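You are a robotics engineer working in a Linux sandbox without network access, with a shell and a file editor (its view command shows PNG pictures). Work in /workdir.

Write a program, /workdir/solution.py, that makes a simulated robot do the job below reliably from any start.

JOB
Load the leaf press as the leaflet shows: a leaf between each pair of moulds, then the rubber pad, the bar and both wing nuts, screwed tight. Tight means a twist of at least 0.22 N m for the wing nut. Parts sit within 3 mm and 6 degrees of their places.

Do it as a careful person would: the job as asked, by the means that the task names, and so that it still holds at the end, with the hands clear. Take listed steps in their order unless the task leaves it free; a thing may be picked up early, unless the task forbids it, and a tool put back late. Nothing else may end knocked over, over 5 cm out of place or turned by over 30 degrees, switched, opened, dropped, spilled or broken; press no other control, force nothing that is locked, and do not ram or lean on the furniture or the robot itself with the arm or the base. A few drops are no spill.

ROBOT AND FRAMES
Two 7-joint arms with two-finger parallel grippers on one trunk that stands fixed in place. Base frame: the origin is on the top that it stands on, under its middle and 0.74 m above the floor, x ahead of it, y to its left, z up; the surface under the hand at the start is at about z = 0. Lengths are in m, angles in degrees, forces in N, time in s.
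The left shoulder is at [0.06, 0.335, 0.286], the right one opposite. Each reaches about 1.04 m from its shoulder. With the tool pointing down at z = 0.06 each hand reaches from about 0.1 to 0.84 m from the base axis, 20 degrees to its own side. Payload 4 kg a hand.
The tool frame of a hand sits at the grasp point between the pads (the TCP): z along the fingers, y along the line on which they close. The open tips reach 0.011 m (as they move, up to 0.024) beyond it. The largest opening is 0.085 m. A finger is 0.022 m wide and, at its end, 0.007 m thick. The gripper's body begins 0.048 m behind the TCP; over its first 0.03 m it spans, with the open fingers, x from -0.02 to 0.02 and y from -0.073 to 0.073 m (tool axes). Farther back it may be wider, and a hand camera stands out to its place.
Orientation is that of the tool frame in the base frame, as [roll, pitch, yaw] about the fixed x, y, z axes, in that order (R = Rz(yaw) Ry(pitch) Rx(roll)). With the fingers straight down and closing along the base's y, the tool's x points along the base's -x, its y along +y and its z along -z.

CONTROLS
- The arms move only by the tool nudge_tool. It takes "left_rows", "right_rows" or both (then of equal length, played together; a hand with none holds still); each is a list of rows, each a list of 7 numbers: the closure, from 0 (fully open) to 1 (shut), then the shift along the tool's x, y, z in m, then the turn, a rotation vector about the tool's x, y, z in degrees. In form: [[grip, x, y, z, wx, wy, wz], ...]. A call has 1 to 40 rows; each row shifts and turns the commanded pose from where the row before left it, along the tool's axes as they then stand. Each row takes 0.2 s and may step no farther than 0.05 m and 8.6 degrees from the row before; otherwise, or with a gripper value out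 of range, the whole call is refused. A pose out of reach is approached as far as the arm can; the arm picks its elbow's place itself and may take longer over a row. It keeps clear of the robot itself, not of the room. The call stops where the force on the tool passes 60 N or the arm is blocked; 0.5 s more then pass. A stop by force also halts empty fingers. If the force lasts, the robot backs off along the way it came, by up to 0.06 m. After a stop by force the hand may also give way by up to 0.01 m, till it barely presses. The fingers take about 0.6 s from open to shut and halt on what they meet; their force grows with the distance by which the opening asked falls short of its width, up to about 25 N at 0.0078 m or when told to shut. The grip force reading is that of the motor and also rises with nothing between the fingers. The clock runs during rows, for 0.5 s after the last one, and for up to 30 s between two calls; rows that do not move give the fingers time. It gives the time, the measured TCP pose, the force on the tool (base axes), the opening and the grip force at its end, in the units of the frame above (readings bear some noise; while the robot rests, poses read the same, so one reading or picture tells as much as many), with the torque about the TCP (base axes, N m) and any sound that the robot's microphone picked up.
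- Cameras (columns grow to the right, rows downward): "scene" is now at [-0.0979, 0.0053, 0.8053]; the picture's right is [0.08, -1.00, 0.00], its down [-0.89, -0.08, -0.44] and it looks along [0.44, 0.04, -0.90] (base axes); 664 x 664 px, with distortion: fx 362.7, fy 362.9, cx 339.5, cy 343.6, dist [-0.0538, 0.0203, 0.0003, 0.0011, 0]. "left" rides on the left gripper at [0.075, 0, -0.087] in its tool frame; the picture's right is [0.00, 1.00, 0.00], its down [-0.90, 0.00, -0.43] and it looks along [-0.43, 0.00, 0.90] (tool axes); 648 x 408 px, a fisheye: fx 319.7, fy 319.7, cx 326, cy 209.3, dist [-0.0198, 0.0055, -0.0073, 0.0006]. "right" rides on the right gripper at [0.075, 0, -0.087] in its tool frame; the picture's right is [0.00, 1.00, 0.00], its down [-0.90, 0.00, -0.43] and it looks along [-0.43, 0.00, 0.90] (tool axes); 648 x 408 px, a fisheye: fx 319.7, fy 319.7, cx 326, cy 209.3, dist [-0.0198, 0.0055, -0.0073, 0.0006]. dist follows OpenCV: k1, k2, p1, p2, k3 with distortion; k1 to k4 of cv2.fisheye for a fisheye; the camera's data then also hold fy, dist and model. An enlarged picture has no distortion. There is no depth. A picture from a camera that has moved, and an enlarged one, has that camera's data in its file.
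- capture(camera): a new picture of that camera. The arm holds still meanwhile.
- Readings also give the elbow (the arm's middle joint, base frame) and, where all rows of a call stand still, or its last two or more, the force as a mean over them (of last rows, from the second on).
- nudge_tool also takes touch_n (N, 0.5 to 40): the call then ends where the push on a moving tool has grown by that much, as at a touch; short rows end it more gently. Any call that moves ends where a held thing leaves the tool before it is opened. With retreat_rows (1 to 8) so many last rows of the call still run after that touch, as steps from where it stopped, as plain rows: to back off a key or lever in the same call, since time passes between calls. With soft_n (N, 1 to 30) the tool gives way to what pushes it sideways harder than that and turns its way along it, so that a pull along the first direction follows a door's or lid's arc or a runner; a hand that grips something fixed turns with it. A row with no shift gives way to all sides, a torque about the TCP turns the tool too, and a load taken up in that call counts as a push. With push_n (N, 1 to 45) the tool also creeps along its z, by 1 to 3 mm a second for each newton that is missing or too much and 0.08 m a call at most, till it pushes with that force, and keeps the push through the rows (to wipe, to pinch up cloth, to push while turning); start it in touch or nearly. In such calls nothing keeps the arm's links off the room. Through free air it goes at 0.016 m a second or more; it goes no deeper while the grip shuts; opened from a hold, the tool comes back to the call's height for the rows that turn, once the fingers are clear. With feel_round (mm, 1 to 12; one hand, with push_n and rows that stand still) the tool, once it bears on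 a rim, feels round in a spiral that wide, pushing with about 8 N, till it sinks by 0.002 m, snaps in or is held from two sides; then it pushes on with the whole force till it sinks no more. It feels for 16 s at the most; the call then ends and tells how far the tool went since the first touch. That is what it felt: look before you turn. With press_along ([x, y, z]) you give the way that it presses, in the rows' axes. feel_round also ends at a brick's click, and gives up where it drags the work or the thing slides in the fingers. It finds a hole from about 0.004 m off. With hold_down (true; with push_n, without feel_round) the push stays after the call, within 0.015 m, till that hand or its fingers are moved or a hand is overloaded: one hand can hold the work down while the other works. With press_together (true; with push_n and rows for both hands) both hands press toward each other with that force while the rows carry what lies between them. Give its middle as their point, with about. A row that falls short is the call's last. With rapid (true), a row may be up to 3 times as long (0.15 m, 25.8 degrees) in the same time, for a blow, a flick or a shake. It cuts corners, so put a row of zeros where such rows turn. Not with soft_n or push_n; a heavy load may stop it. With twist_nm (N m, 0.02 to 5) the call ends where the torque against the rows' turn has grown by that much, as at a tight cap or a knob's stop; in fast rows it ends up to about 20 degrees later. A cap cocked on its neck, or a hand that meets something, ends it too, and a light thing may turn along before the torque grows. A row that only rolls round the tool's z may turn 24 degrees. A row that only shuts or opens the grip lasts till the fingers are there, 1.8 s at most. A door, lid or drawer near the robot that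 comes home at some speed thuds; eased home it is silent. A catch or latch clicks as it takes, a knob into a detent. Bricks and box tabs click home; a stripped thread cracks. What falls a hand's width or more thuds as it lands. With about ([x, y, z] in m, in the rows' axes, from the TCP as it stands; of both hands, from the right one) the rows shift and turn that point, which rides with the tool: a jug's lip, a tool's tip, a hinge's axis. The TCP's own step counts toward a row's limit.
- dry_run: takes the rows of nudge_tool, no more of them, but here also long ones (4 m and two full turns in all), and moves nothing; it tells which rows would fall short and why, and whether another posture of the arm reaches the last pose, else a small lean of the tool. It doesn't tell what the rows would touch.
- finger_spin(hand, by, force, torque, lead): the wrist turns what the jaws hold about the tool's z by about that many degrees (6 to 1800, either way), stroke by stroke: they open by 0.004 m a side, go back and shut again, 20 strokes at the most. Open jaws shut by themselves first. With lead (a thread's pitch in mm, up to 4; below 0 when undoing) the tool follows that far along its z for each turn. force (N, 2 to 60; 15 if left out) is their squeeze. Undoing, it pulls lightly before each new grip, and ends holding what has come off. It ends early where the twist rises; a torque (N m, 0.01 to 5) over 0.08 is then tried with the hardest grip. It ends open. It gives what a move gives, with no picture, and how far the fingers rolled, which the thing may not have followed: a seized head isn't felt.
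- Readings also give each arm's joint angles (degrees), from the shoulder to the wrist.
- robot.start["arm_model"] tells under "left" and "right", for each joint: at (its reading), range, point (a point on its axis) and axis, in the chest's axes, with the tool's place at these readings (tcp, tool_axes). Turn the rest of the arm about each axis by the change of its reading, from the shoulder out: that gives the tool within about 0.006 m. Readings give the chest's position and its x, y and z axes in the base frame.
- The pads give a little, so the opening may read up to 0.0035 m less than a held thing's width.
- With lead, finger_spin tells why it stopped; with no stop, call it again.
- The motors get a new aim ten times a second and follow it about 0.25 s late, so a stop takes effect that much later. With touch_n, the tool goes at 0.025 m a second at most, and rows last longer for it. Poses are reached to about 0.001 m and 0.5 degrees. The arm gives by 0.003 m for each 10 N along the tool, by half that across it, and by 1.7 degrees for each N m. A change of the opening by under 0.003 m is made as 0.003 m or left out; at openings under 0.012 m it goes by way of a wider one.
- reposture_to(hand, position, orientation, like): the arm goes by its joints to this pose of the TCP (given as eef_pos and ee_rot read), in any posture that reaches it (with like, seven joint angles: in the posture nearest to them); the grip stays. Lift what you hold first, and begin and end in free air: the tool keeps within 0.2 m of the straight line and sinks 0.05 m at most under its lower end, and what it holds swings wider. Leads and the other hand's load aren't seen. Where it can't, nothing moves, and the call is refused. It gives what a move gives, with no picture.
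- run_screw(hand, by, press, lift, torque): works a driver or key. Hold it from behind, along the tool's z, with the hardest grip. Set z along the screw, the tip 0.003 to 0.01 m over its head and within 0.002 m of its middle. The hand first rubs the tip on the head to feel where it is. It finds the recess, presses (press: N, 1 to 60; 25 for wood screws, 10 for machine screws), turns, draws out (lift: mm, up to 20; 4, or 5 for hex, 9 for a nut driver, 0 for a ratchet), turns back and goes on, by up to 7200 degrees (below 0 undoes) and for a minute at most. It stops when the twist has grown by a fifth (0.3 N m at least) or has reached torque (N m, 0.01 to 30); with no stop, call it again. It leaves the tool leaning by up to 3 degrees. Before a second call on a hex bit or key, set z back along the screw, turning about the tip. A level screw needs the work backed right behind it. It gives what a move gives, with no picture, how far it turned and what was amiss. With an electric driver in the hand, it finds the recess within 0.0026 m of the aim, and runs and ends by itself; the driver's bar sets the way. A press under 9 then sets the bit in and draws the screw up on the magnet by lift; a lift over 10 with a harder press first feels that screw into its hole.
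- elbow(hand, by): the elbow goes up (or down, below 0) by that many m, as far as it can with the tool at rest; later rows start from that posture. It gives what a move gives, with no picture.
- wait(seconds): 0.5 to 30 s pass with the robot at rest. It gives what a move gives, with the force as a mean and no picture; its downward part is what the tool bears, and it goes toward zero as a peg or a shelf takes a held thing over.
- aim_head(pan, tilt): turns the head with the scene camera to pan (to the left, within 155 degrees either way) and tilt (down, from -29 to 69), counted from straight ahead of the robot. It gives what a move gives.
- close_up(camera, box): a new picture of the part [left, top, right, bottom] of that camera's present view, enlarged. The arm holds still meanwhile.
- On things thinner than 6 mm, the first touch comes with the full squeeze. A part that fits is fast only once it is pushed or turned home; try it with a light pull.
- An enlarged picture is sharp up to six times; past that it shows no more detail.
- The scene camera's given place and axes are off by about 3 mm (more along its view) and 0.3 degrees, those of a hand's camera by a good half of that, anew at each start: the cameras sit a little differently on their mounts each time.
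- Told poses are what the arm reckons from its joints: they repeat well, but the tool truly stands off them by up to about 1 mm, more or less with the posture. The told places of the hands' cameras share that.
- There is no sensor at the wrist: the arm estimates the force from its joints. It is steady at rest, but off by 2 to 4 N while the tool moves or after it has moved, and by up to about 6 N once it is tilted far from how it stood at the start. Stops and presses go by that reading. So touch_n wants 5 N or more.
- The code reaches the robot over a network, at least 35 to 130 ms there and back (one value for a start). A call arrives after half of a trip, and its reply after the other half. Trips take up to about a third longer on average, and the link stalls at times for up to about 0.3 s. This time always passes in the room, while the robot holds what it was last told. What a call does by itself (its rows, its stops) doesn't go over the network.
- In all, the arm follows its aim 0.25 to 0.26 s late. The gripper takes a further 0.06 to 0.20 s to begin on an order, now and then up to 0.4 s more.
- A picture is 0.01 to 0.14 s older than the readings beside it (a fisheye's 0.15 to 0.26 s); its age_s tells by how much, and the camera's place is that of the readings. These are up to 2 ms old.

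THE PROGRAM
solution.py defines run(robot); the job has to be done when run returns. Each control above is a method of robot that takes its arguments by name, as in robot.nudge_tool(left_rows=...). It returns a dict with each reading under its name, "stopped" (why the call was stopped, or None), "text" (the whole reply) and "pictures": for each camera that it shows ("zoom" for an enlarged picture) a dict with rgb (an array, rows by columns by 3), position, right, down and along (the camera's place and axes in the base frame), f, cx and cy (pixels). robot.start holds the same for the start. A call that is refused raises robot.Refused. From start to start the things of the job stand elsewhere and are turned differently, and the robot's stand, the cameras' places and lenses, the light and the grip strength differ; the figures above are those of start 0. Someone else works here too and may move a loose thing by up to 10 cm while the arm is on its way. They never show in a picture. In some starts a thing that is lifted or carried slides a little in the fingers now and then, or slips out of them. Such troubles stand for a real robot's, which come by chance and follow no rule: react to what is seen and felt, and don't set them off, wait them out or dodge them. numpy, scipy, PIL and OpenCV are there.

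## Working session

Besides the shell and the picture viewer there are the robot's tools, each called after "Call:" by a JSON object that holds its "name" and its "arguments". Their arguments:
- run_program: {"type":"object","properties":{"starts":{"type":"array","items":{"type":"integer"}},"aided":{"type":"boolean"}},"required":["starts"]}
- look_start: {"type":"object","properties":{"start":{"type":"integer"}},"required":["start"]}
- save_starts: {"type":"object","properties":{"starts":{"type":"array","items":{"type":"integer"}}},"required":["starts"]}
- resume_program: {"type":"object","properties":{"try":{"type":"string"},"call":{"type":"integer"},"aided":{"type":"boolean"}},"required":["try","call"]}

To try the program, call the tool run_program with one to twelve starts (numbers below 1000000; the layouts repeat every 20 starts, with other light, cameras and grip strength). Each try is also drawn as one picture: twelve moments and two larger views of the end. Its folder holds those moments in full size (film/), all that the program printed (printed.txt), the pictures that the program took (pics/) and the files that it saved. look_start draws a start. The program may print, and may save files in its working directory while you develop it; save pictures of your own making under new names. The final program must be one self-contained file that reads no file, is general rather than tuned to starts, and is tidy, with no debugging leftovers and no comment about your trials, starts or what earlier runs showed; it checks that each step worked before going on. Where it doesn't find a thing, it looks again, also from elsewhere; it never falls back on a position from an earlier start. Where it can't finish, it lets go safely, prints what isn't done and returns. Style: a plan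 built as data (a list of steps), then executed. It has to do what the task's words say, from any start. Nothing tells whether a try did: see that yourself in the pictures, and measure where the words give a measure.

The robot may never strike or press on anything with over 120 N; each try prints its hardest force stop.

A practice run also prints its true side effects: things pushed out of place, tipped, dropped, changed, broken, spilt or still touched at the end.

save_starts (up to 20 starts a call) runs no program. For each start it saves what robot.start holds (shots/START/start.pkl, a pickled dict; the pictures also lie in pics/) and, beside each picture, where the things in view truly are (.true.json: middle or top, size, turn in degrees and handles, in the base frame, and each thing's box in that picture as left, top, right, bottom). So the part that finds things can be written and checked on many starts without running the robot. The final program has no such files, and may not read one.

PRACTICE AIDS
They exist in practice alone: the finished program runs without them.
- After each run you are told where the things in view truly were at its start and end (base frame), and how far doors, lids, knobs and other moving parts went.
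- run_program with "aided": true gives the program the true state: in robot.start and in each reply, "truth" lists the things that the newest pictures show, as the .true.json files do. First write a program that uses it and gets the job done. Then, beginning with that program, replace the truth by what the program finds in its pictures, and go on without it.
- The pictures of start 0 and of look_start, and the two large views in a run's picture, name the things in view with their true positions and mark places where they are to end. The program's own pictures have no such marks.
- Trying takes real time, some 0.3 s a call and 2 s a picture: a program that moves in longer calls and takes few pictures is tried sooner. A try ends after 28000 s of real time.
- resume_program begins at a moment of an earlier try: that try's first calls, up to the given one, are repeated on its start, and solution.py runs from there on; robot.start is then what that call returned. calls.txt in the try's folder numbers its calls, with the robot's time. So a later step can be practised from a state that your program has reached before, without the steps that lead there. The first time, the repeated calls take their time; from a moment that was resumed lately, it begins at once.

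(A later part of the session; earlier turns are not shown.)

```bash
cd /workdir && ls && ls dev dev/src && wc -l dev/src/* && cat dev/build.sh
```

```text
__pycache__
dev
pics
runs
shots
solution.py
start0
dev:
build.sh
calls.py
cam0.py
dbg.py
e1.py
e2.py
e3.py
ed.py
lib0.py
mont.py
press.pkl
rec.py
resume.py
src
stats.py
sum.py
t_scene.py
v.py
x1.py
x10.py
x11.py
x12.py
x13.py
x2.py
x3.py
x4.py
x5.py
x6.py
x7.py
x8.py
x9.py
xlib.py

dev/src:
a_geometry.py
b_parts.py
c_vision.py
d_find.py
e_arm.py
f_planner.py
g_bench.py
h_handling.py
i_steps.py
j_plan.py
  163 dev/src/a_geometry.py
  190 dev/src/b_parts.py
  201 dev/src/c_vision.py
  138 dev/src/d_find.py
  205 dev/src/e_arm.py
  167 dev/src/f_planner.py
  214 dev/src/g_bench.py
  266 dev/src/h_handling.py
  290 dev/src/i_steps.py
   64 dev/src/j_plan.py
 1898 total
#!/bin/bash
# usage: dev/build.sh [extra.py ...]   (no extras: final build, with the debug lines stripped)
cd /workdir
python3 - "$@" <<'P'
import glob,sys,re
parts=[open(f).read().strip('\n') for f in sorted(glob.glob('dev/src/*.py'))+sys.argv[1:]]
text='\n\n\n'.join(parts)+'\n'
if len(sys.argv)==1:
    text=''.join(l for l in text.splitlines(True) if not (l.strip().startswith('note(') or l.rstrip().endswith('#dbg')))
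open('solution.py','w').write(text)
P
python3 -m py_compile solution.py && wc -l solution.py
```

```bash
cd /workdir && cat dev/src/a_geometry.py dev/src/b_parts.py dev/src/c_vision.py
```

```text
"""Load the leaf press: lower moulds, leaves, upper moulds, pad, bar and wing nuts.

Parts are found by fitting their edges to pictures. Grips are chosen against a model of
the bench and of the arms, and each step is checked by eye or by touch.
Lengths are in metres unless multiplied by MM; angles are in degrees.
"""
import itertools
from collections import Counter
from contextlib import suppress
from dataclasses import dataclass
from functools import lru_cache

import cv2
import numpy as np
from scipy.spatial.transform import Rotation

MM = 0.001


class Trouble(Exception):
    """A step did not go as it should."""


# ---------------------------------------------------------------- geometry

def pose(x=0.0, y=0.0, z=0.0, yaw=0.0, pitch=0.0, roll=0.0):
    out = np.eye(4)
    out[:3, :3] = Rotation.from_euler("xyz", [roll, pitch, yaw], degrees=True).as_matrix()
    out[:3, 3] = x, y, z
    return out


def moved(frame, points):
    return np.asarray(points) @ frame[:3, :3].T + frame[:3, 3]


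def inverse(frame):
    return np.linalg.inv(frame)


def raised(frame, height):
    return pose(z=height) @ frame


def yaw_of(frame):
    return np.degrees(np.arctan2(frame[1, 0], frame[0, 0]))


def levelled(frame):
    return pose(*frame[:3, 3], yaw=yaw_of(frame))


def tilt_of(frame):
    return np.degrees(np.arccos(np.clip(frame[2, 2], -1, 1)))


def turn_between(a, b):
    """Rotation vector from frame a to frame b, in the axes of a."""
    return Rotation.from_matrix(a[:3, :3].T @ b[:3, :3]).as_rotvec(degrees=True)


def gap_between(a, b):
    return np.linalg.norm(a[:2, 3] - b[:2, 3])


def wrapped(angle, period=360.0):
    return (angle + period / 2) % period - period / 2


def unit(vectors):
    return vectors / np.maximum(np.linalg.norm(vectors, axis=-1, keepdims=True), 1e-12)


def rectangle(length, width, x=0.0, y=0.0):
    return np.array([[-1, -1], [1, -1], [1, 1], [-1, 1]]) * [length / 2, width / 2] + [x, y]


def circle(radius, x=0.0, y=0.0, corners=32):
    angle = np.arange(corners) * 2 * np.pi / corners
    return radius * np.stack([np.cos(angle), np.sin(angle)], 1) + [x, y]


def lens(length, width, corners=16):
    """Outline of a leaf, pointed at both ends."""
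    u = np.linspace(-1, 1, corners + 1)[:-1]
    side = np.stack([u * length / 2, -width / 2 * (1 - np.abs(u) ** 2.06)], 1)
    return np.vstack([side, -side])


class Prism:
    """A convex solid: an anticlockwise outline (mm) between two heights (mm)."""

    def __init__(self, outline, low, high, frame=None):
        frame = np.eye(4) if frame is None else frame
        count = len(outline)
        foot = moved(frame, np.c_[outline, np.full(count, low)] * MM)
        top = moved(frame, np.c_[outline, np.full(count, high)] * MM)
        up = np.tile(frame[:3, 2], (count, 1))
        sides = unit(np.cross(np.roll(top, -1, 0) - top, up))
        self.normals = np.vstack([sides, up[:1], -up[:1]])
        self.offsets = np.sum(self.normals * np.vstack([top, top[:1], foot[:1]]), 1)
        self.starts = np.vstack([top, foot, foot])
        self.ends = np.vstack([np.roll(top, -1, 0), np.roll(foot, -1, 0), top])
        self.faces = np.stack([np.vstack([sides] * 3),
                               np.vstack([up, -up, np.roll(sides, 1, 0)])], 1)

    def hides(self, points, eye):
        """Which points cannot be seen from the eye for this solid."""
        outside = points @ self.normals.T - self.offsets + 0.1 * MM
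        rate = (eye - points) @ self.normals.T
        crossing = -outside / np.where(np.abs(rate) < 1e-12, 1e-12, rate)
        enters = np.where(rate < 0, crossing, 0.0).max(1)
        leaves = np.where(rate >= 0, crossing, 1.0).min(1)
        return enters < leaves

    def distance(self, points):
        return (points @ self.normals.T - self.offsets).max(-1)


class Shape:
    """What a thing looks like: the edges of its solids and the curves on its faces.

    A mark is (outline in mm, height in mm, weight); at height 0 it is on the underside.
    Edges lower than `floor` (mm) are left out, because shadows blur them.
    """

    def __init__(self, solids=(), marks=(), spacing=1.5, floor=-np.inf):
        self.solids = list(solids)
        lines = [(a, b, faces, 1.0) for solid in self.solids
                 for a, b, faces in zip(solid.starts, solid.ends, solid.faces)]
        for outline, height, weight in marks:
            ring = np.c_[outline, np.full(len(outline), height)] * MM
            sides = np.array([[0, 0, 1.0], [0, 0, -1.0]]) * (1 if height > 0 else -1)
            lines += [(a, b, sides, weight) for a, b in zip(ring, np.roll(ring, -1, 0))]
        points, tangents, faces, weights = [], [], [], []
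        for a, b, face_pair, weight in lines:
            length = np.linalg.norm(b - a) / (spacing * MM)
            count = max(1, round(length))
            for share in (np.arange(count) + 0.5) / count:
                points.append(a + share * (b - a))
                tangents.append(unit(b - a))
                faces.append(face_pair)
                weights.append(weight * length / count)
        keep = np.array(points)[:, 2] > floor * MM
        self.points, self.tangents, self.faces, self.weights = (
            np.array(v)[keep] for v in (points, tangents, faces, weights))
        bend = np.sum(self.faces[:, 0] * self.faces[:, 1], 1)
        self.crease, self.drawn = bend < 0.5, bend < -0.99

    def outline(self, frame, eye, hidden_by=()):
        """Visible edge points, tangents and weights, in the thing's own axes."""
        own_eye = moved(inverse(frame), eye)
        facing = np.einsum("nkj,nj->nk", self.faces, own_eye - self.points) > 0
        seen = np.where(self.crease, facing.any(1), facing[:, 0] != facing[:, 1])
        seen = np.where(self.drawn, facing[:, 0], seen)
        for solid in self.solids:
            seen &= self.drawn | ~solid.hides(self.points, own_eye)
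        for place, solid in hidden_by:
            back = inverse(place)
            seen &= ~solid.hides(moved(back @ frame, self.points), moved(back, eye))
        return self.points[seen], self.tangents[seen], self.weights[seen]


# ---------------------------------------------------------------- the things on the bench
# A part's origin is the middle of its underside, with x along its length.
# The press's x points away from the robot and its y along the row of seats.

SEAT_Y = (99 * MM, -99 * MM, 33 * MM, -33 * MM)
STUD_Y = (148 * MM, -148 * MM)
PLATE_TOP, POCKET_FLOOR, PAD_SEAT, BAR_SEAT, NUT_SEAT = np.array([16, 28.5, 42, 51, 66.5]) * MM
THREAD_START, STUD_TOP, THREAD_PITCH = np.array([74.3, 86, 1.25]) * MM


def block(length, width, high, low=0.0, x=0.0, y=0.0):
    return Prism(rectangle(length, width, x, y), low, high)


def post(radius, high, low=0.0, x=0.0, y=0.0, corners=24):
    return Prism(circle(radius, x, y, corners), low, high)


def holes(radius, spread, height, weight):
    return [(circle(radius, end * spread), height, weight) for end in (1, -1)]


@dataclass(eq=False)
class Kind:
    """A sort of part. `face` serves to find it and `shape` to measure it from close by.

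    `tint` bounds its brightness, red over green and green over blue, each as the
    logarithm of the ratio to the table's. `engraving` tells which way up a mould lies.
    """
    name: str
    count: int
    size: tuple
    face: Shape
    shape: Shape
    tint: tuple
    solids: list = None
    rest: float = 0.0
    engraving: Shape = None

    def __post_init__(self):
        self.solids = self.solids or [block(*self.size)]
        self.length, self.width, self.height = np.array(self.size) * MM
        self.body = Shape(self.solids[:1]) if self.engraving else self.shape

    def resting(self, roll=0.0, rock=0.0, pitch=0.0):
        """Its frame when it lies over the origin, rolled about its length and rocked about its axis."""
        attitude = pose(roll=roll, pitch=pitch) @ pose(yaw=rock)
        corners = moved(attitude, np.vstack([solid.starts for solid in self.solids]))
        return pose(*-moved(attitude, [0, 0, self.height / 2])[:2], -corners[:, 2].min()) @ attitude


def strip(name, length, height, tint):
    marks = holes(5, 148, height, 6)
    return Kind(name, 1, (length, 40, height),
                Shape(marks=[(rectangle(length, 40), height, 1)] + holes(5, 148, height, 1), spacing=3),
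                Shape([block(length, 40, height)], marks, floor=height - 1), tint)


def wing(side):
    outline = np.array([[7.1, 2.4], [18.5, 9.1], [19.1, 10.5], [20.6, 19.5], [20.1, 21.5],
                        [17.8, 23], [13.2, 23], [11.7, 21.8], [7.1, 10.8]])
    return Prism(outline, -1.75, 1.75, pose(yaw=90 - 90 * side, roll=90))


LOWER_MARKS = [(rectangle(52.5, 30.6), 14, 0.5), (lens(49.7, 27), 12.5, 2)]
LOWER_PINS = [post(2.5, 22, 14, x=end * 33.5) for end in (1, -1)]
LOWER = Kind("lower mould", 4, (80, 44, 14),
             Shape(marks=[(rectangle(80, 44), 14, 1), (lens(49.7, 27), 13, 2)], spacing=2),
             Shape([block(80, 43.9, 14)], LOWER_MARKS, spacing=1, floor=12),
             ((-1.3, 0.4), (-0.15, 0.12), (-0.25, 0.12)), [block(80, 44, 14), *LOWER_PINS],
             engraving=Shape(marks=LOWER_MARKS))
UPPER = Kind("upper mould", 4, (80, 44, 12),
             Shape(marks=[(rectangle(80, 44), 12, 1), *holes(3.3, 33.5, 12, 1)], spacing=2),
             Shape([block(80, 43.6, 12)], holes(3.3, 33.5, 12, 4), spacing=1, floor=11),
             ((-1.4, 0.6), (-0.1, 0.6), (0.25, 2.0)), engraving=Shape(marks=[(lens(49.7, 27), 0, 1)]))
LEAF = Kind("leaf", 4, (50, 27, 1), Shape(marks=[(lens(50, 27), 1, 1)], spacing=2),
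            Shape([Prism(lens(50, 27), 0, 1)], spacing=1),
            ((-2.2, -0.2), (-1.2, -0.2), (0.3, 2.0)), [Prism(lens(50, 27, 6), 0, 1)], rest=18 * MM)
PAD = strip("rubber pad", 326, 9, ((-1.6, 0.0), (0.55, 2.0), (-0.3, 0.6)))
BAR = strip("bar", 330, 16, ((-2.2, -0.35), (-0.9, -0.12), (-0.25, 0.3)))
RACK = Kind("rack", 1, (220, 60, 6), Shape(marks=[(rectangle(220, 60), 6, 1)], spacing=3), None,
            ((-1.4, 0.1), (0.1, 0.6), (0.15, 1.0)),
            [block(220, 60, 6)] + [block(12, 36, 18, x=x) for x in (-84, -28, 28, 84)])
NUT_SOLIDS = [post(9.6, 11.2, corners=32), wing(1), wing(-1)]
NUT = Kind("wing nut", 2, (41, 19, 23), None,
           Shape(NUT_SOLIDS, [(circle(4.3), 11.2, 2)], spacing=1), None, NUT_SOLIDS)
NUT_RESTS = [NUT.resting(*rest) for rest in ((0, 0), (90, 0), (90, 20), (90, -20), (122, 0))]

RIBS = [rib for y in np.array(SEAT_Y) / MM for side in (1, -1)
        for rib in (block(59.6, 2.1, 19.8, 16, y=y + side * 24.2),
                    block(3.5, 31.2, 19.8, 16, x=side * 42.9, y=y))]
STUDS = [post(4, 84.5, 16, y=y / MM) for y in STUD_Y]
PLATE = block(99.2, 329.3, 16)
PRESS_SOLIDS = [PLATE, block(22, 372, 10), *RIBS, *STUDS]
PRESS_FACE = Shape(marks=[(rectangle(100, 330), 16, 1)], spacing=3)
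PRESS_SHAPE = Shape([PLATE, *RIBS, *STUDS], floor=15)

LEAFLET_LEAN = pose(pitch=-60)
LEAFLET_PRINT = [rectangle(18, 170, 283, 114)] + [
    rectangle(32, 112, x, y) for x in (44, 128, 218) for y in (-135, 0, 135)]
LEAFLET_SOLID = Prism(np.array([[0, 0], [155, 0], [155, 257], [148, 257]]), -210, 210, pose(roll=90))
TABLE_TOP = block(3000, 3000, 0, -100)
ROOM_SOLIDS = [block(100, 3000, 2000, x=450), block(3000, 100, 2000, y=670), block(3000, 800, 11, y=-1000),
               block(140, 200, 80, x=325, y=470)]
ROBOT_SOLIDS = [post(55, 900, corners=12)] + [post(52, 340, x=60, y=y, corners=12) for y in (330, -330)]


@dataclass(eq=False)
class Part:
    """`astray`: it lies tumbled or on top of something. `unchecked`: its leaf needs a look."""
    kind: Kind
    frame: np.ndarray
    astray: bool = False
    unchecked: bool = False

    @property
    def shape(self):
        return self.kind.body if self.astray else self.kind.shape

    @property
    def solids(self):
        return [(self.frame, solid) for solid in self.kind.solids]

    @property
    def middle(self):
        return moved(self.frame, [0, 0, self.kind.height / 2])

    @property
    def floor(self):
        """The height of what it lies on."""
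        return min(moved(self.frame, solid.starts)[:, 2].min() for solid in self.kind.solids)

    @property
    def fallen(self):
        return tilt_of(self.frame) > 45

    @property
    def rocked(self):
        return self.fallen and abs(self.frame[2, 0]) > 0.15


# ---------------------------------------------------------------- the hand

MOUNT = pose(0.075, 0, -0.087, pitch=-25.47) @ pose(yaw=90)
DOWN = pose(pitch=180)
WIDEST = 0.0853


def finger_pads():
    """The open finger pads in the tool's axes; they calibrate the hand's camera."""
    angle = np.radians(np.linspace(0, 90, 6))
    arc = np.c_[6.1 + 4.87 * np.cos(angle), 5.3 + 4.87 * np.sin(angle)]
    outline = np.vstack([[[-10.97, -27], [10.97, -27]], arc, arc[::-1] * [-1, 1]])
    layers = [(42.6, 44.16), (44.16, 49.23), (-44.16, -42.6), (-49.23, -44.16)]
    return Shape([Prism(outline, *layer, pose(x=-0.2 * MM, z=0.3 * MM, roll=90)) for layer in layers], spacing=1, floor=-23)


PADS = finger_pads()


def tip_reach(opening):
    """How far the finger tips reach beyond the TCP; they swing on links as they shut."""
    return np.sqrt(0.0575 ** 2 - (0.037 - (WIDEST - opening) / 2) ** 2) - 0.0328


def hand_solids(opening):
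    """What of the hand stands in its own camera's way."""
    inner, tip = opening / 2 / MM - 0.7, tip_reach(opening) / MM + 1
    solids = [block(44, 150, -47, -80)]
    for side in (1, -1):
        solids += [block(24, 15, tip, tip - 40, y=side * (inner + 7.5)),
                   block(34, 40, tip - 36, -60, y=side * (inner + 17))]
    return solids


@lru_cache(maxsize=64)
def hand_balls(opening):
    """The hand as balls (x, y, z, radius) in the tool's axes."""
    inner, tip = opening / 2 / MM, tip_reach(opening) / MM
    corners = np.array([(inner, tip, 9), (inner + 7, tip, 9), (inner + 13, tip - 6, 8),
                        (inner + 13, tip - 27, 8), (inner + 14, tip - 36, 13.5),
                        (inner + 31, tip - 45, 13.5), (62 + inner / 6, -76, 13.5)])
    profile = [(inner, tip - 4, 11), (inner + 7, tip - 4, 11), (inner + 7, tip - 12, 11)]
    for a, b in zip(corners, corners[1:]):
        profile += list(np.linspace(a, b, int(abs(b[0] - a[0]) / 4 + abs(b[1] - a[1]) / 12) + 2))
    balls = [(x * half, side * y, z, 0) for y, z, half in profile
             for side in (1, -1) for x in np.linspace(-1, 1, 5)]
    balls += [(0, y, -67, 20) for y in (-20, 0, 20)] + [(0, 0, z, 46) for z in range(-110, -320, -40)]
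    balls += [(78, 0, -100, 24), (55, 0, -108, 20)] + [(56, y, -165, 28) for y in (-28, 0, 28)]
    return np.array(balls) * MM
# ---------------------------------------------------------------- pictures

class View:
    """A picture with its camera, standing at `frame` or else where the robot says."""

    def __init__(self, picture, frame=None, hidden_by=()):
        self.picture, self.frame, self.hidden_by = picture, frame, list(hidden_by)
        self.rgb = np.asarray(picture["rgb"], np.float32)
        if frame is None:
            u, _, v = np.linalg.svd(np.array([picture[k] for k in ("right", "down", "along")]).T)
            self.frame = pose(*picture["position"])
            self.frame[:3, :3] = u @ v
        self.eye = self.frame[:3, 3]
        self.smooth = cv2.GaussianBlur(self.rgb, (0, 0), 0.8)

    def project(self, points):
        return project(self.picture, moved(inverse(self.frame), points))

    def shows(self, pixels, margin=3):
        height, width = self.rgb.shape[:2]
        return np.all((pixels >= margin) & (pixels < [width - margin, height - margin]), -1)

    def at(self, pixels):
        pixels = pixels.astype(np.float32)
        return cv2.remap(self.smooth, pixels[..., 0], pixels[..., 1], cv2.INTER_CUBIC,
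                         borderMode=cv2.BORDER_REPLICATE)

    def visible(self, points):
        seen = self.shows(self.project(points))
        for place, solid in self.hidden_by:
            back = inverse(place)
            seen &= ~solid.hides(moved(back, points), moved(back, self.eye))
        return seen

    def greens(self):
        """This view with green as its only contrast, which tells a leaf from its imprint."""
        red, green, blue = np.log(self.rgb + 8).transpose(2, 0, 1)
        rgb = np.dstack([100 + 80 * (2 * green - red - blue)] * 3)
        return View({**self.picture, "rgb": rgb}, self.frame, self.hidden_by)

    def colour(self, points):
        return np.median(self.at(self.project(points)[None])[0], 0)


def project(lens_data, points):
    """Pixels of points given in a camera's axes."""
    flat = points[..., :2] / np.maximum(points[..., 2:], 1e-3)
    k = lens_data.get("dist")
    if k is not None and lens_data.get("model") == "fisheye":
        angle = np.arctan2(np.linalg.norm(points[..., :2], axis=-1, keepdims=True), points[..., 2:])
        angle = np.minimum(angle, 1.4)
        flat = unit(points[..., :2]) * angle * np.polyval([*k[::-1], 1], angle ** 2)
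    elif k is not None:
        x, y = flat[..., 0], flat[..., 1]
        r2 = x * x + y * y
        gain = np.polyval([k[4], k[1], k[0], 1], np.minimum(r2, 3.0))
        flat = np.stack([x * gain + 2 * k[2] * x * y + k[3] * (r2 + 2 * x * x),
                         y * gain + 2 * k[3] * x * y + k[2] * (r2 + 2 * y * y)], -1)
    focal = [lens_data["f"], lens_data.get("fy", lens_data["f"])]
    return flat * focal + [lens_data["cx"], lens_data["cy"]]


class Chart:
    """A view redrawn square to the xy plane of a frame, true for things in that plane."""

    def __init__(self, view, frame, half, step):
        self.view, self.frame, self.step = view, frame, step
        counts = np.round(np.broadcast_to(half, 2) / step).astype(int)
        grid = np.mgrid[-counts[0]:counts[0] + 1, -counts[1]:counts[1] + 1].transpose(1, 2, 0)
        self.grid = np.dstack([grid * step, np.zeros(grid.shape[:2])])
        self.points = moved(frame, self.grid)
        self.rgb = np.maximum(view.at(view.project(self.points)), 0)
        seen = view.visible(self.points.reshape(-1, 3)).reshape(grid.shape[:2])
        self.seen = cv2.erode(seen.astype(np.uint8), np.ones((5, 5))) > 0
        level = np.median(self.rgb[self.seen]) if self.seen.any() else 100.0
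        tone = cv2.GaussianBlur(np.log(self.rgb + 0.3 * level + 1), (0, 0), 0.8)
        dx, dy = cv2.Sobel(tone, -1, 0, 1), cv2.Sobel(tone, -1, 1, 0)
        edges = np.dstack([(dx * dx - dy * dy).sum(2), 2 * (dx * dy).sum(2)])
        size = np.linalg.norm(edges, axis=2)
        grain = np.median(size[self.seen]) if self.seen.any() else 1.0
        self.edges = (edges * (self.seen / (size + 12 * grain + 1e-4))[..., None]).astype(np.float32)

    def match(self, shape, attitudes, count=1, apart=0.02):
        """Best places (score, frame) for a shape, tried in these attitudes to the chart."""
        best = np.full(self.seen.shape, -1.0, np.float32)
        which = np.zeros(self.seen.shape, int)
        eye = moved(inverse(self.frame), self.view.eye)

        def on_chart(points):
            return (eye + (points - eye) * eye[2] / (eye[2] - points[:, 2:]))[:, :2]

        for index, attitude in enumerate(attitudes):
            points, tangents, weights = shape.outline(attitude, eye)
            spots = on_chart(moved(attitude, points))
            along = on_chart(moved(attitude, points + tangents * MM)) - spots
            weights = weights * np.linalg.norm(along, axis=1)
            angle = 2 * np.arctan2(along[:, 1], along[:, 0])
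            cells = np.round(spots / self.step).astype(int)
            reach = np.abs(cells).max(0)
            kernel = np.zeros((*(2 * reach + 1), 2), np.float32)
            np.add.at(kernel, tuple((cells + reach).T),
                      -np.c_[np.cos(angle), np.sin(angle)] * (weights / weights.sum())[:, None])
            score = sum(cv2.filter2D(self.edges[..., k], -1, kernel[..., k],
                                     borderType=cv2.BORDER_CONSTANT) for k in (0, 1))
            which[score > best] = index
            best = np.maximum(best, score)
        found = []
        for _ in range(count):
            cell = np.unravel_index(best.argmax(), best.shape)
            found.append((float(best[cell]), self.frame @ pose(*self.grid[cell]) @ attitudes[which[cell]]))
            cv2.circle(best, (int(cell[1]), int(cell[0])), int(apart / self.step), -1.0, -1)
        return found


def edge_offsets(view, points, tangents, reach):
    """How far the picture's edges lie off these edge points, across them, in pixels."""
    pixels = view.project(points)
    along = view.project(points + tangents * 0.1 * MM) - pixels
    scale = view.picture["f"] / np.linalg.norm(points - view.eye, axis=1).mean()
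    foreshortening = np.linalg.norm(along, axis=1) / (0.1 * MM * scale)
    along = unit(along)
    across = along[:, ::-1] * [1, -1]
    reach = max(reach * scale, 1.5)
    steps = np.arange(-np.ceil(reach) - 2, np.ceil(reach) + 2.25, 0.5)
    lines = pixels[:, None] + steps[None, :, None] * across[:, None]
    profile = sum(view.at(lines + k * along[:, None]) for k in (-2, -1, 0, 1, 2)) / 5
    slope = np.linalg.norm(profile[:, 2:] - profile[:, :-2], axis=2)
    steps = steps[1:-1]
    peaks = np.zeros_like(slope)
    middle = slope[:, 1:-1]
    peaks[:, 1:-1] = middle * (middle >= slope[:, :-2]) * (middle > slope[:, 2:])
    pick = (peaks * np.exp(-(steps / reach) ** 2)).argmax(1).clip(1, len(steps) - 2)
    rows = np.arange(len(pick))
    before, peak, after = (slope[rows, pick + k] for k in (-1, 0, 1))
    offsets = steps[pick] + 0.25 * ((after - before) / np.maximum(2 * peak - before - after, 1e-6)).clip(-1, 1)
    clarity = peaks[rows, pick] ** 2 / (peaks[rows, pick] ** 2 + (0.02 * profile.mean((1, 2)) + 1.5) ** 2)
    return pixels, across, offsets, clarity, np.minimum(foreshortening, 1) * view.shows(pixels), scale


# The ways in which a thing may move in a fit: rows of a shift and a turn, in the base axes.
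FREE = np.eye(6)
FLAT, LEVEL, SHIFT = FREE[[0, 1, 5]], FREE[[0, 1, 2, 5]], FREE[:3]


def nudged(frame, change):
    """The frame shifted and turned (radians) about its origin, along the base axes."""
    out = frame.copy()
    out[:3, :3] = Rotation.from_rotvec(change[3:]).as_matrix() @ frame[:3, :3]
    out[:3, 3] += change[:3]
    return out


def fit(shape, frame, views, freedom=LEVEL, reach=2 * MM, stiffness=0.02):
    """Move a shape until its edges lie on the pictures' edges.

    Returns the frame and the share of its visible edges that the pictures bear out.
    """
    prior = stiffness * freedom ** 2 @ [1e6, 1e6, 1e6, 1e3, 1e3, 1e3]
    total, support = np.zeros(len(freedom)), 0.0
    for width in np.geomspace(reach, 0.35 * MM, 8):
        rows, errors, weights, agree, whole = [], [], [], 0.0, 1e-9
        for view in views:
            points, tangents, weight = shape.outline(frame, view.eye, view.hidden_by)
            if len(points) < 8:
                continue
            pixels, across, offsets, clarity, shown, scale = edge_offsets(
                view, moved(frame, points), tangents @ frame[:3, :3].T, width)
            shifts = [view.project(moved(nudged(frame, 1e-5 * way), points)) - pixels for way in freedom]
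            rows.append(np.einsum("knj,nj->nk", shifts, across) / 1e-5)
            errors.append(offsets)
            spread = max(0.5 * width * scale, 0.7)
            weights.append(weight * shown * clarity / (1 + (offsets / spread) ** 2))
            agree += np.sum(weight * shown * clarity * (np.abs(offsets) < max(0.4 * MM * scale, 1.2)))
            whole += np.sum(weight * shown)
        if whole < 5:
            return frame, 0.0
        rows, errors, weights = np.vstack(rows), np.hstack(errors), np.hstack(weights)
        step = np.linalg.solve(rows.T @ (rows * weights[:, None]) + np.diag(prior),
                               rows.T @ (weights * errors) - prior * total)
        total += step
        frame, support = nudged(frame, step @ freedom), agree / whole
    return frame, support


def best_fit(shape, starts, views, freedom=LEVEL, reach=2 * MM):
    """The best of the fits from several starts; parallel edges mislead a single one.

    The starts are tried a few at a time, until the pictures bear one out well.
    """
    best = (starts[0], 0.0)
    for first in range(0, len(starts), 7):
        fits = [fit(shape, start, views, freedom, reach) for start in starts[first:first + 7]]
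        best = max([best, *fits], key=lambda hit: hit[1])
        if best[1] > 0.78:
            break
    return best


def around(frame, *spreads):
    """A frame and rings of frames round it."""
    return [frame] + [pose(*shift) @ frame for spread in spreads for shift in circle(spread, corners=6)]
```

```bash
cd /workdir && cat dev/src/d_find.py dev/src/e_arm.py
```

```text
# ---------------------------------------------------------------- finding things

def tint_of(view, points, table):
    red, green, blue = np.log((view.colour(points) + 4) / (table + 4))
    return green, red - green, green - blue


def has_tint(kind, frame, view, table):
    spots = rectangle(kind.length * 0.55, kind.width * (0.3 if kind is LEAF else 0.75))
    spots = np.vstack([spots, spots * [0.4, 1]])
    tint = tint_of(view, moved(frame, np.c_[spots, np.full(8, kind.height)]), table)
    return all(low <= value <= high for value, (low, high) in zip(tint, kind.tint))


def table_colour(chart):
    colours = chart.rgb[chart.seen]
    order = np.argsort(colours.sum(1))
    return np.median(colours[order[len(order) // 2:len(order) * 9 // 10]], 0)


def find_parts(kind, view, zone, half, rest=None, least=0.45):
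    """The parts of a kind that a view shows lying in a zone, as (score, frame)."""
    rest = kind.rest if rest is None else rest
    step = 2 * MM if kind.length < 0.1 else 3 * MM
    chart = Chart(view, raised(zone, rest + kind.height), half, step)
    if not chart.seen.any():
        return []
    table = table_colour(chart)
    yaws = np.arange(0, 180, min(10.0, np.degrees(4 * step / kind.length)))
    attitudes = [pose(z=-kind.height, yaw=yaw) for yaw in yaws]
    hits = [(score, frame) for score, frame in chart.match(kind.face, attitudes, 3 * kind.count + 9, kind.width / 2)
            if score > least and has_tint(kind, frame, view, table)]
    return [(score, fit(kind.face, frame, [view], FLAT, reach=1.5 * step)[0])
            for score, frame in distinct(kind, hits)]


def distinct(kind, hits):
    """The best of these (score, frame) that do not overlap."""
    kept = []
    for score, frame in sorted(hits, key=lambda hit: -hit[0]):
        if all(gap_between(frame, other) > kind.width * 0.9 for _, other in kept):
            kept.append((score, frame))
    return kept[:kind.count]


def find_press(view):
    chart = Chart(view, pose(0.35, 0, PLATE_TOP), (0.3, 0.45), 3 * MM)
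    attitudes = [pose(z=-PLATE_TOP, yaw=yaw) for yaw in np.arange(-30, 30, 1.5)]
    inside = np.c_[np.vstack([rectangle(0.07, 0.26), rectangle(0.02, 0.2)]), np.full(8, PLATE_TOP)]
    for score, frame in chart.match(PRESS_FACE, attitudes, 5):
        if score > 0.5 and tint_of(view, moved(frame, inside), table_colour(chart))[0] < -0.35:
            return fit(PRESS_FACE, frame, [view], FLAT, reach=4 * MM)[0]
    return None


def find_leaflet(view, press):
    """The frame of the middle of the leaflet's foot, found by its print, or None."""
    step = 3
    chart = Chart(view, press @ pose(x=0.21) @ LEAFLET_LEAN @ pose(x=0.15), (0.27, 0.5), step * MM)
    tone = np.log(chart.rgb.mean(2) + 10)
    ink = np.clip(cv2.dilate(cv2.GaussianBlur(tone, (0, 0), 1.5), np.ones((15, 15))) - tone, 0, 0.7)
    pattern = np.zeros((300 // step, 420 // step), np.float32)
    for patch in LEAFLET_PRINT:
        cv2.fillPoly(pattern, [np.round((patch[:, ::-1] + [210, 0]) / step).astype(np.int32)], 1.0)
    scores = cv2.matchTemplate(ink, cv2.GaussianBlur(pattern, (0, 0), 2), cv2.TM_CCOEFF_NORMED)
    row, column = np.unravel_index(scores.argmax(), scores.shape)
    if scores.max() < 0.4:
        return None
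    sight = chart.points[row, column + 210 // step] - view.eye
    return pose(*(view.eye - sight * view.eye[2] / sight[2]), yaw=yaw_of(press))


def specks(view, zone, half, known, count=4):
    """Small, lone things on the table that no known solid accounts for, as (score, place).

    Their edges run every way, which tells them from the table's rim and from long shadows.
    """
    chart = Chart(view, raised(zone, 0.01), half, 1.5 * MM)
    points = chart.points[::2, ::2]
    on_table = view.eye + (points.reshape(-1, 3) - view.eye) * view.eye[2] / (view.eye[2] - 0.01)
    covered = np.zeros(len(on_table), bool)
    for frame, solid in known:
        covered |= solid.hides(moved(inverse(frame), on_table), moved(inverse(frame), view.eye))
    clear = cv2.dilate(covered.reshape(points.shape[:2]).astype(np.uint8), np.ones((7, 7))) == 0
    edges = chart.edges * np.linalg.norm(chart.edges, axis=2, keepdims=True)
    energy = cv2.blur(np.linalg.norm(edges, axis=2), (2, 2))[::2, ::2] * clear
    edges = cv2.blur(edges, (2, 2))[::2, ::2] * clear[..., None]
    radius = np.hypot(*np.mgrid[-14:15, -14:15]) * 3
    core, ring = (mask / mask.sum() for mask in (radius < 18, (radius > 30) & (radius < 42)))
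    score = cv2.filter2D(energy, -1, core - ring) - np.linalg.norm(cv2.filter2D(edges, -1, core), axis=2)
    places = []
    while len(places) < count and score.max() > 0.02:
        cell = np.unravel_index(score.argmax(), score.shape)
        places.append((float(score[cell]), points[cell]))
        cv2.circle(score, (int(cell[1]), int(cell[0])), 10, 0.0, -1)
    return places


def find_nut(view, place, floor=0.0):
    """The frame of a wing nut near a place, however it lies, and the fit's worth."""
    chart = Chart(view, pose(place[0], place[1], floor + 0.011), 0.04, 0.6 * MM)
    fits = []
    for rest in NUT_RESTS:
        frame = chart.match(NUT.shape, [pose(z=-0.011, yaw=yaw) @ rest for yaw in range(0, 360, 8)])[0][1]
        fits.append(best_fit(NUT.shape, [frame, *around(frame, MM)[1::2]], [view], FLAT, 1.5 * MM))
    return max(fits, key=lambda hit: hit[1])


def find_strays(kind, views, spot):
    """Moulds or nuts near a spot, however and on whatever they lie, as (support, frame)."""
    rests = NUT_RESTS if kind is NUT else [
        *(kind.resting(roll) for roll in (0, 20, 45, 90)), *(kind.resting(pitch=pitch) for pitch in (20, 90))]
    attitudes = [pose(yaw=yaw, z=-Part(kind, rest).middle[2]) @ rest for rest in rests for yaw in range(0, 360, 10)]
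    fits = []
    for view, height in itertools.product(views, np.arange(0.01, 0.08 if kind is NUT else 0.06, 0.015)):
        chart = Chart(view, pose(*spot[:2], height), 0.07 + kind.length / 2, kind.length / 40)
        for _, frame in chart.match(kind.body, attitudes, 4, kind.width / 2):
            frame, _ = fit(kind.body, frame, [view], FREE, kind.length / 16)
            frame, _ = fit(kind.body, frame, views, FREE, kind.length / 16)
            fits.append(fit(kind.body, frame, views, FREE, 1.5 * MM)[::-1])
    return [(support, right_way_up(kind, frame, views)) for support, frame in fits if support > 0.6]


def as_found(kind, frame):
    """The part with this frame, astray unless it lies on the table as it should."""
    if kind is NUT:
        return Part(kind, frame, astray=Part(kind, frame).floor > 4 * MM)
    if moved(frame, np.c_[rectangle(kind.length, kind.width), np.zeros(4)])[:, 2].max() < 4 * MM:
        return Part(kind, pose(*frame[:2, 3], yaw=yaw_of(frame)))
    return Part(kind, frame, astray=True)


def right_way_up(kind, frame, views):
    """This frame of a mould or the same upside down, whichever its engraving bears out."""
    def evidence(way):
        support = fit(kind.engraving, way, views, SHIFT, 1.5 * MM)[1]
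        return support - 0.5 if support else 0.0
    return max(frame, frame @ pose(z=kind.height, roll=180), key=evidence) if kind.engraving else frame
# ---------------------------------------------------------------- the arms

UPPER_ARM, FOREARM, WRIST_TO_TCP = 0.4208, 0.3143, 0.3095
AT_REST = pose(yaw=180) @ DOWN


class Link:
    """The robot's controls, with its latest readings."""

    def __init__(self, robot):
        self.robot, self.readings = robot, dict(robot.start)

    def call(self, control, **arguments):
        reply = getattr(self.robot, control)(**arguments)
        self.readings.update(reply)
        return reply

    def picture(self, camera, box=None):
        if box is None:
            return self.call("capture", camera=camera)["pictures"][camera]
        return self.call("close_up", camera=camera, box=[float(v) for v in box])["pictures"]["zoom"]


class Reach:
    """What an arm can do with its elbow up.

    A stance is the wrist's bearing, distance and height from the shoulder, the tool's
    lean and its twist. Blending stances gives paths that keep within the joints' ranges.
    """

    def __init__(self, shoulder):
        self.shoulder = np.asarray(shoulder)

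    def stance(self, tool):
        wrist = moved(tool, [0, 0, -WRIST_TO_TCP]) - self.shoulder
        bearing = np.degrees(np.arctan2(wrist[1], wrist[0]))
        local = (pose(yaw=-bearing) @ tool)[:3, :3]
        lean = unit(np.cross([0, 0, -1], local[:, 2])) * np.degrees(np.arccos(min(-local[2, 2], 1)))
        upright = AT_REST[:3, :3].T @ Rotation.from_rotvec(-lean, degrees=True).as_matrix() @ local
        return np.array([bearing, np.hypot(*wrist[:2]), wrist[2], *lean[:2], yaw_of(upright)])

    def tool(self, stance):
        bearing, radius, height, lean_x, lean_y, twist = stance
        lean = pose(x=radius, z=height)
        lean[:3, :3] = Rotation.from_rotvec([lean_x, lean_y, 0], degrees=True).as_matrix()
        return pose(*self.shoulder, yaw=bearing) @ lean @ AT_REST @ pose(z=WRIST_TO_TCP, yaw=twist)

    def joints(self, tool):
        """Joint angles, each counted about its link or about the arm's left."""
        bearing, radius, height, *_, twist = self.stance(tool)
        span = np.hypot(radius, height)
        elbow = np.arccos(np.clip((span ** 2 - UPPER_ARM ** 2 - FOREARM ** 2) / (2 * UPPER_ARM * FOREARM), -1, 1))
        lift = np.arctan2(radius, height) - np.arctan2(FOREARM * np.sin(elbow), UPPER_ARM + FOREARM * np.cos(elbow))
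        lift, elbow = np.degrees([lift, elbow])
        hand = inverse(pose(yaw=bearing, pitch=lift + elbow)) @ tool @ pose(yaw=180)
        roll = wrapped(np.degrees(np.arctan2(hand[1, 2], hand[0, 2])), 180)
        hand = pose(yaw=-roll) @ hand
        bend = np.degrees(np.arctan2(hand[0, 2], hand[2, 2]))
        spin = twist + wrapped(yaw_of(pose(pitch=-bend) @ hand) - twist)
        return np.array([bearing, lift, 0.0, elbow, roll, bend, spin])

    def margin(self, tool):
        """Degrees by which the hardest-pressed joint stays within its range."""
        bearing, _, _, elbow, _, bend, spin = self.joints(tool)
        return min(3 * (95 - abs(bearing)), 3 * (145 - elbow), elbow - 15, 117 - abs(bend), 175 - abs(spin))


class Arm:
    """One arm with its gripper and its camera."""

    def __init__(self, link, side):
        self.link, self.side = link, side
        self.outward = 1 if side == "left" else -1
        joints = link.readings["arm_model"][side]["point"]
        self.reach = Reach(np.add(link.readings["chest position"], [*joints[0][:2], joints[1][2]]))
        self.lens = link.readings["pictures"][side]
        self.mount, self.closure = MOUNT, 0.0
        self.parking = self.reach.tool([min(0, 10 * self.outward), 0.42, 0.36, 0, 0, 0])

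    def reading(self, name):
        return self.link.readings[f"{self.side}_{name}"]

    @property
    def tool(self):
        roll, pitch, yaw = self.reading("ee_rot")
        return pose(*self.reading("eef_pos"), yaw, pitch, roll)

    @property
    def opening(self):
        return self.reading("opening")

    @property
    def contorted(self):
        """Whether the elbow or the wrist has swung over to where the joints soon run out."""
        return max(abs(self.reading("joint angles")[k]) for k in (2, 4)) > 95

    def rows_through(self, frames, pace):
        """Rows that lead through these frames; a frame given twice is a pause."""
        rows, at = [], self.tool
        for goal in frames:
            shift, turn = goal[:3, 3] - at[:3, 3], turn_between(at, goal)
            count = 1 + int(max(np.linalg.norm(shift) / pace, np.linalg.norm(turn) / 8.4))
            for k in range(count):
                axes = at[:3, :3] @ Rotation.from_rotvec(turn * k / count, degrees=True).as_matrix()
                rows.append([self.closure, *(axes.T @ shift / count), *(turn / count)])
            at = goal
        return rows

    def play(self, rows, **options):
        """Run rows; returns why they were stopped, or None."""
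        for first in range(0, len(rows), 40):
            chunk = np.array(rows[first:first + 40], float).tolist()
            stopped = self.link.call("nudge_tool", **{f"{self.side}_rows": chunk}, **options)["stopped"]
            if stopped:
                return stopped
        return None

    def move(self, *frames, pace=0.036, **options):
        return self.play(self.rows_through(frames, pace), **options)

    def steer(self, goal, span=0.0):
        """Move to a pose in free air and correct until the readings bear it out.

        Something held that reaches `span` from the tool has its ends brought right, too.
        """
        for gain in (1.0, 0.7, 0.7, 0.7, 0.7, 0.7):
            shift, turn = (goal - self.tool)[:3, 3], np.radians(goal[:3, :3] @ turn_between(self.tool, goal))
            if np.linalg.norm([*shift, *(0.02 * turn), 0.7 * span * turn[2]]) < 0.55 * MM:
                break
            if self.move(nudged(self.tool, gain * np.r_[shift, turn]), pace=0.015):
                raise Trouble(f"the {self.side} hand was stopped")

    def rise(self, height):
        """Go straight up, slowly at first."""
        start = self.tool
        rows = self.rows_through([raised(start, min(height, 0.02))], 0.007)
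        self.play(rows + self.rows_through([raised(start, max(height - 0.02, 0))], 0.03))
        self.settle()

    def roll(self, angle, pace=12.0, advance=0.0):
        """Rows that turn the tool about its own axis."""
        count = int(abs(angle) / pace + 0.999)
        return [[self.closure, 0, 0, advance / count, 0, 0, angle / count] for _ in range(count)]

    def press_down(self, force, rows, **options):
        down = self.tool[:3, :3].T @ [0, 0, -1]
        return self.play(rows, push_n=force, press_along=down.tolist(), **options)

    def still(self, count=1):
        return [[self.closure, 0, 0, 0, 0, 0, 0]] * count

    def set_opening(self, opening):
        self.closure = float(np.clip(1 - opening / WIDEST, 0, 1))
        self.play(self.still(2))

    def settle(self):
        self.link.call("wait", seconds=0.5)

    def reposture(self, tool):
        mirror = self.outward * np.array([-1, 1, 1, 1, 1, 1, 1])
        like = self.reach.joints(tool) * np.where(np.arange(7) % 2, 1, mirror)
        angles = Rotation.from_matrix(tool[:3, :3]).as_euler("xyz", degrees=True)
        self.link.call("reposture_to", hand=self.side, position=tool[:3, 3].tolist(),
                       orientation=angles.tolist(), like=like.tolist())
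        self.settle()

    def unwind(self):
        """Go well up and back to the usual posture."""
        for _ in range(6):
            if self.tool[2, 3] < 0.25:
                self.rise(0.28 - self.tool[2, 3])
        if self.tool[2, 3] < 0.17:
            raise Trouble(f"the {self.side} arm cannot get free")
        self.reposture(self.parking)

    def viewpoint(self, point, distance, yaw, lean=0.0):
        """The tool's pose from which the camera looks at a point from this far."""
        attitude = pose(yaw=yaw) @ DOWN @ pose(pitch=lean)
        return pose(*(point - moved(attitude @ self.mount, [0, 0, distance]))) @ attitude

    def look(self, around=None, radius=0.05, hidden_by=()):
        """A view from the hand's camera, enlarged round a point if one is given."""
        camera, box = self.tool @ self.mount, None
        if around is not None:
            local = moved(inverse(camera), around)
            box = box_round(self.lens, project(self.lens, local), radius / np.linalg.norm(local))
        own = [(self.tool, solid) for solid in hand_solids(self.opening)]
        return View(self.link.picture(self.side, box), camera, own + list(hidden_by))

    def calibrate(self):
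        """Find how the camera sits on the hand from where it sees the open fingers."""
        view = View(self.link.picture(self.side, [166, 200, 486, 400]), MOUNT)
        shifts = itertools.product((0, -3, 3), (0, -2, 2, -4, 4), (0, -4, 4))
        starts = [pose(*shift) for shift in np.array(sorted(shifts, key=np.linalg.norm)) * MM]
        pads, support = fit(PADS, best_fit(PADS, starts, [view], SHIFT)[0], [view], SHIFT, stiffness=0.001)
        note("  calibrated", pads[:3, 3] / MM, "%.2f" % support)
        self.mount = inverse(pads) @ MOUNT
        return support > 0.75


def box_round(lens_data, pixel, angle):
    size = np.array(lens_data["rgb"].shape[1::-1])
    half = min(lens_data["f"] * angle, size.min() / 2)
    middle = np.clip(pixel, half, size - half)
    return [*(middle - half), *(middle + half)]
```

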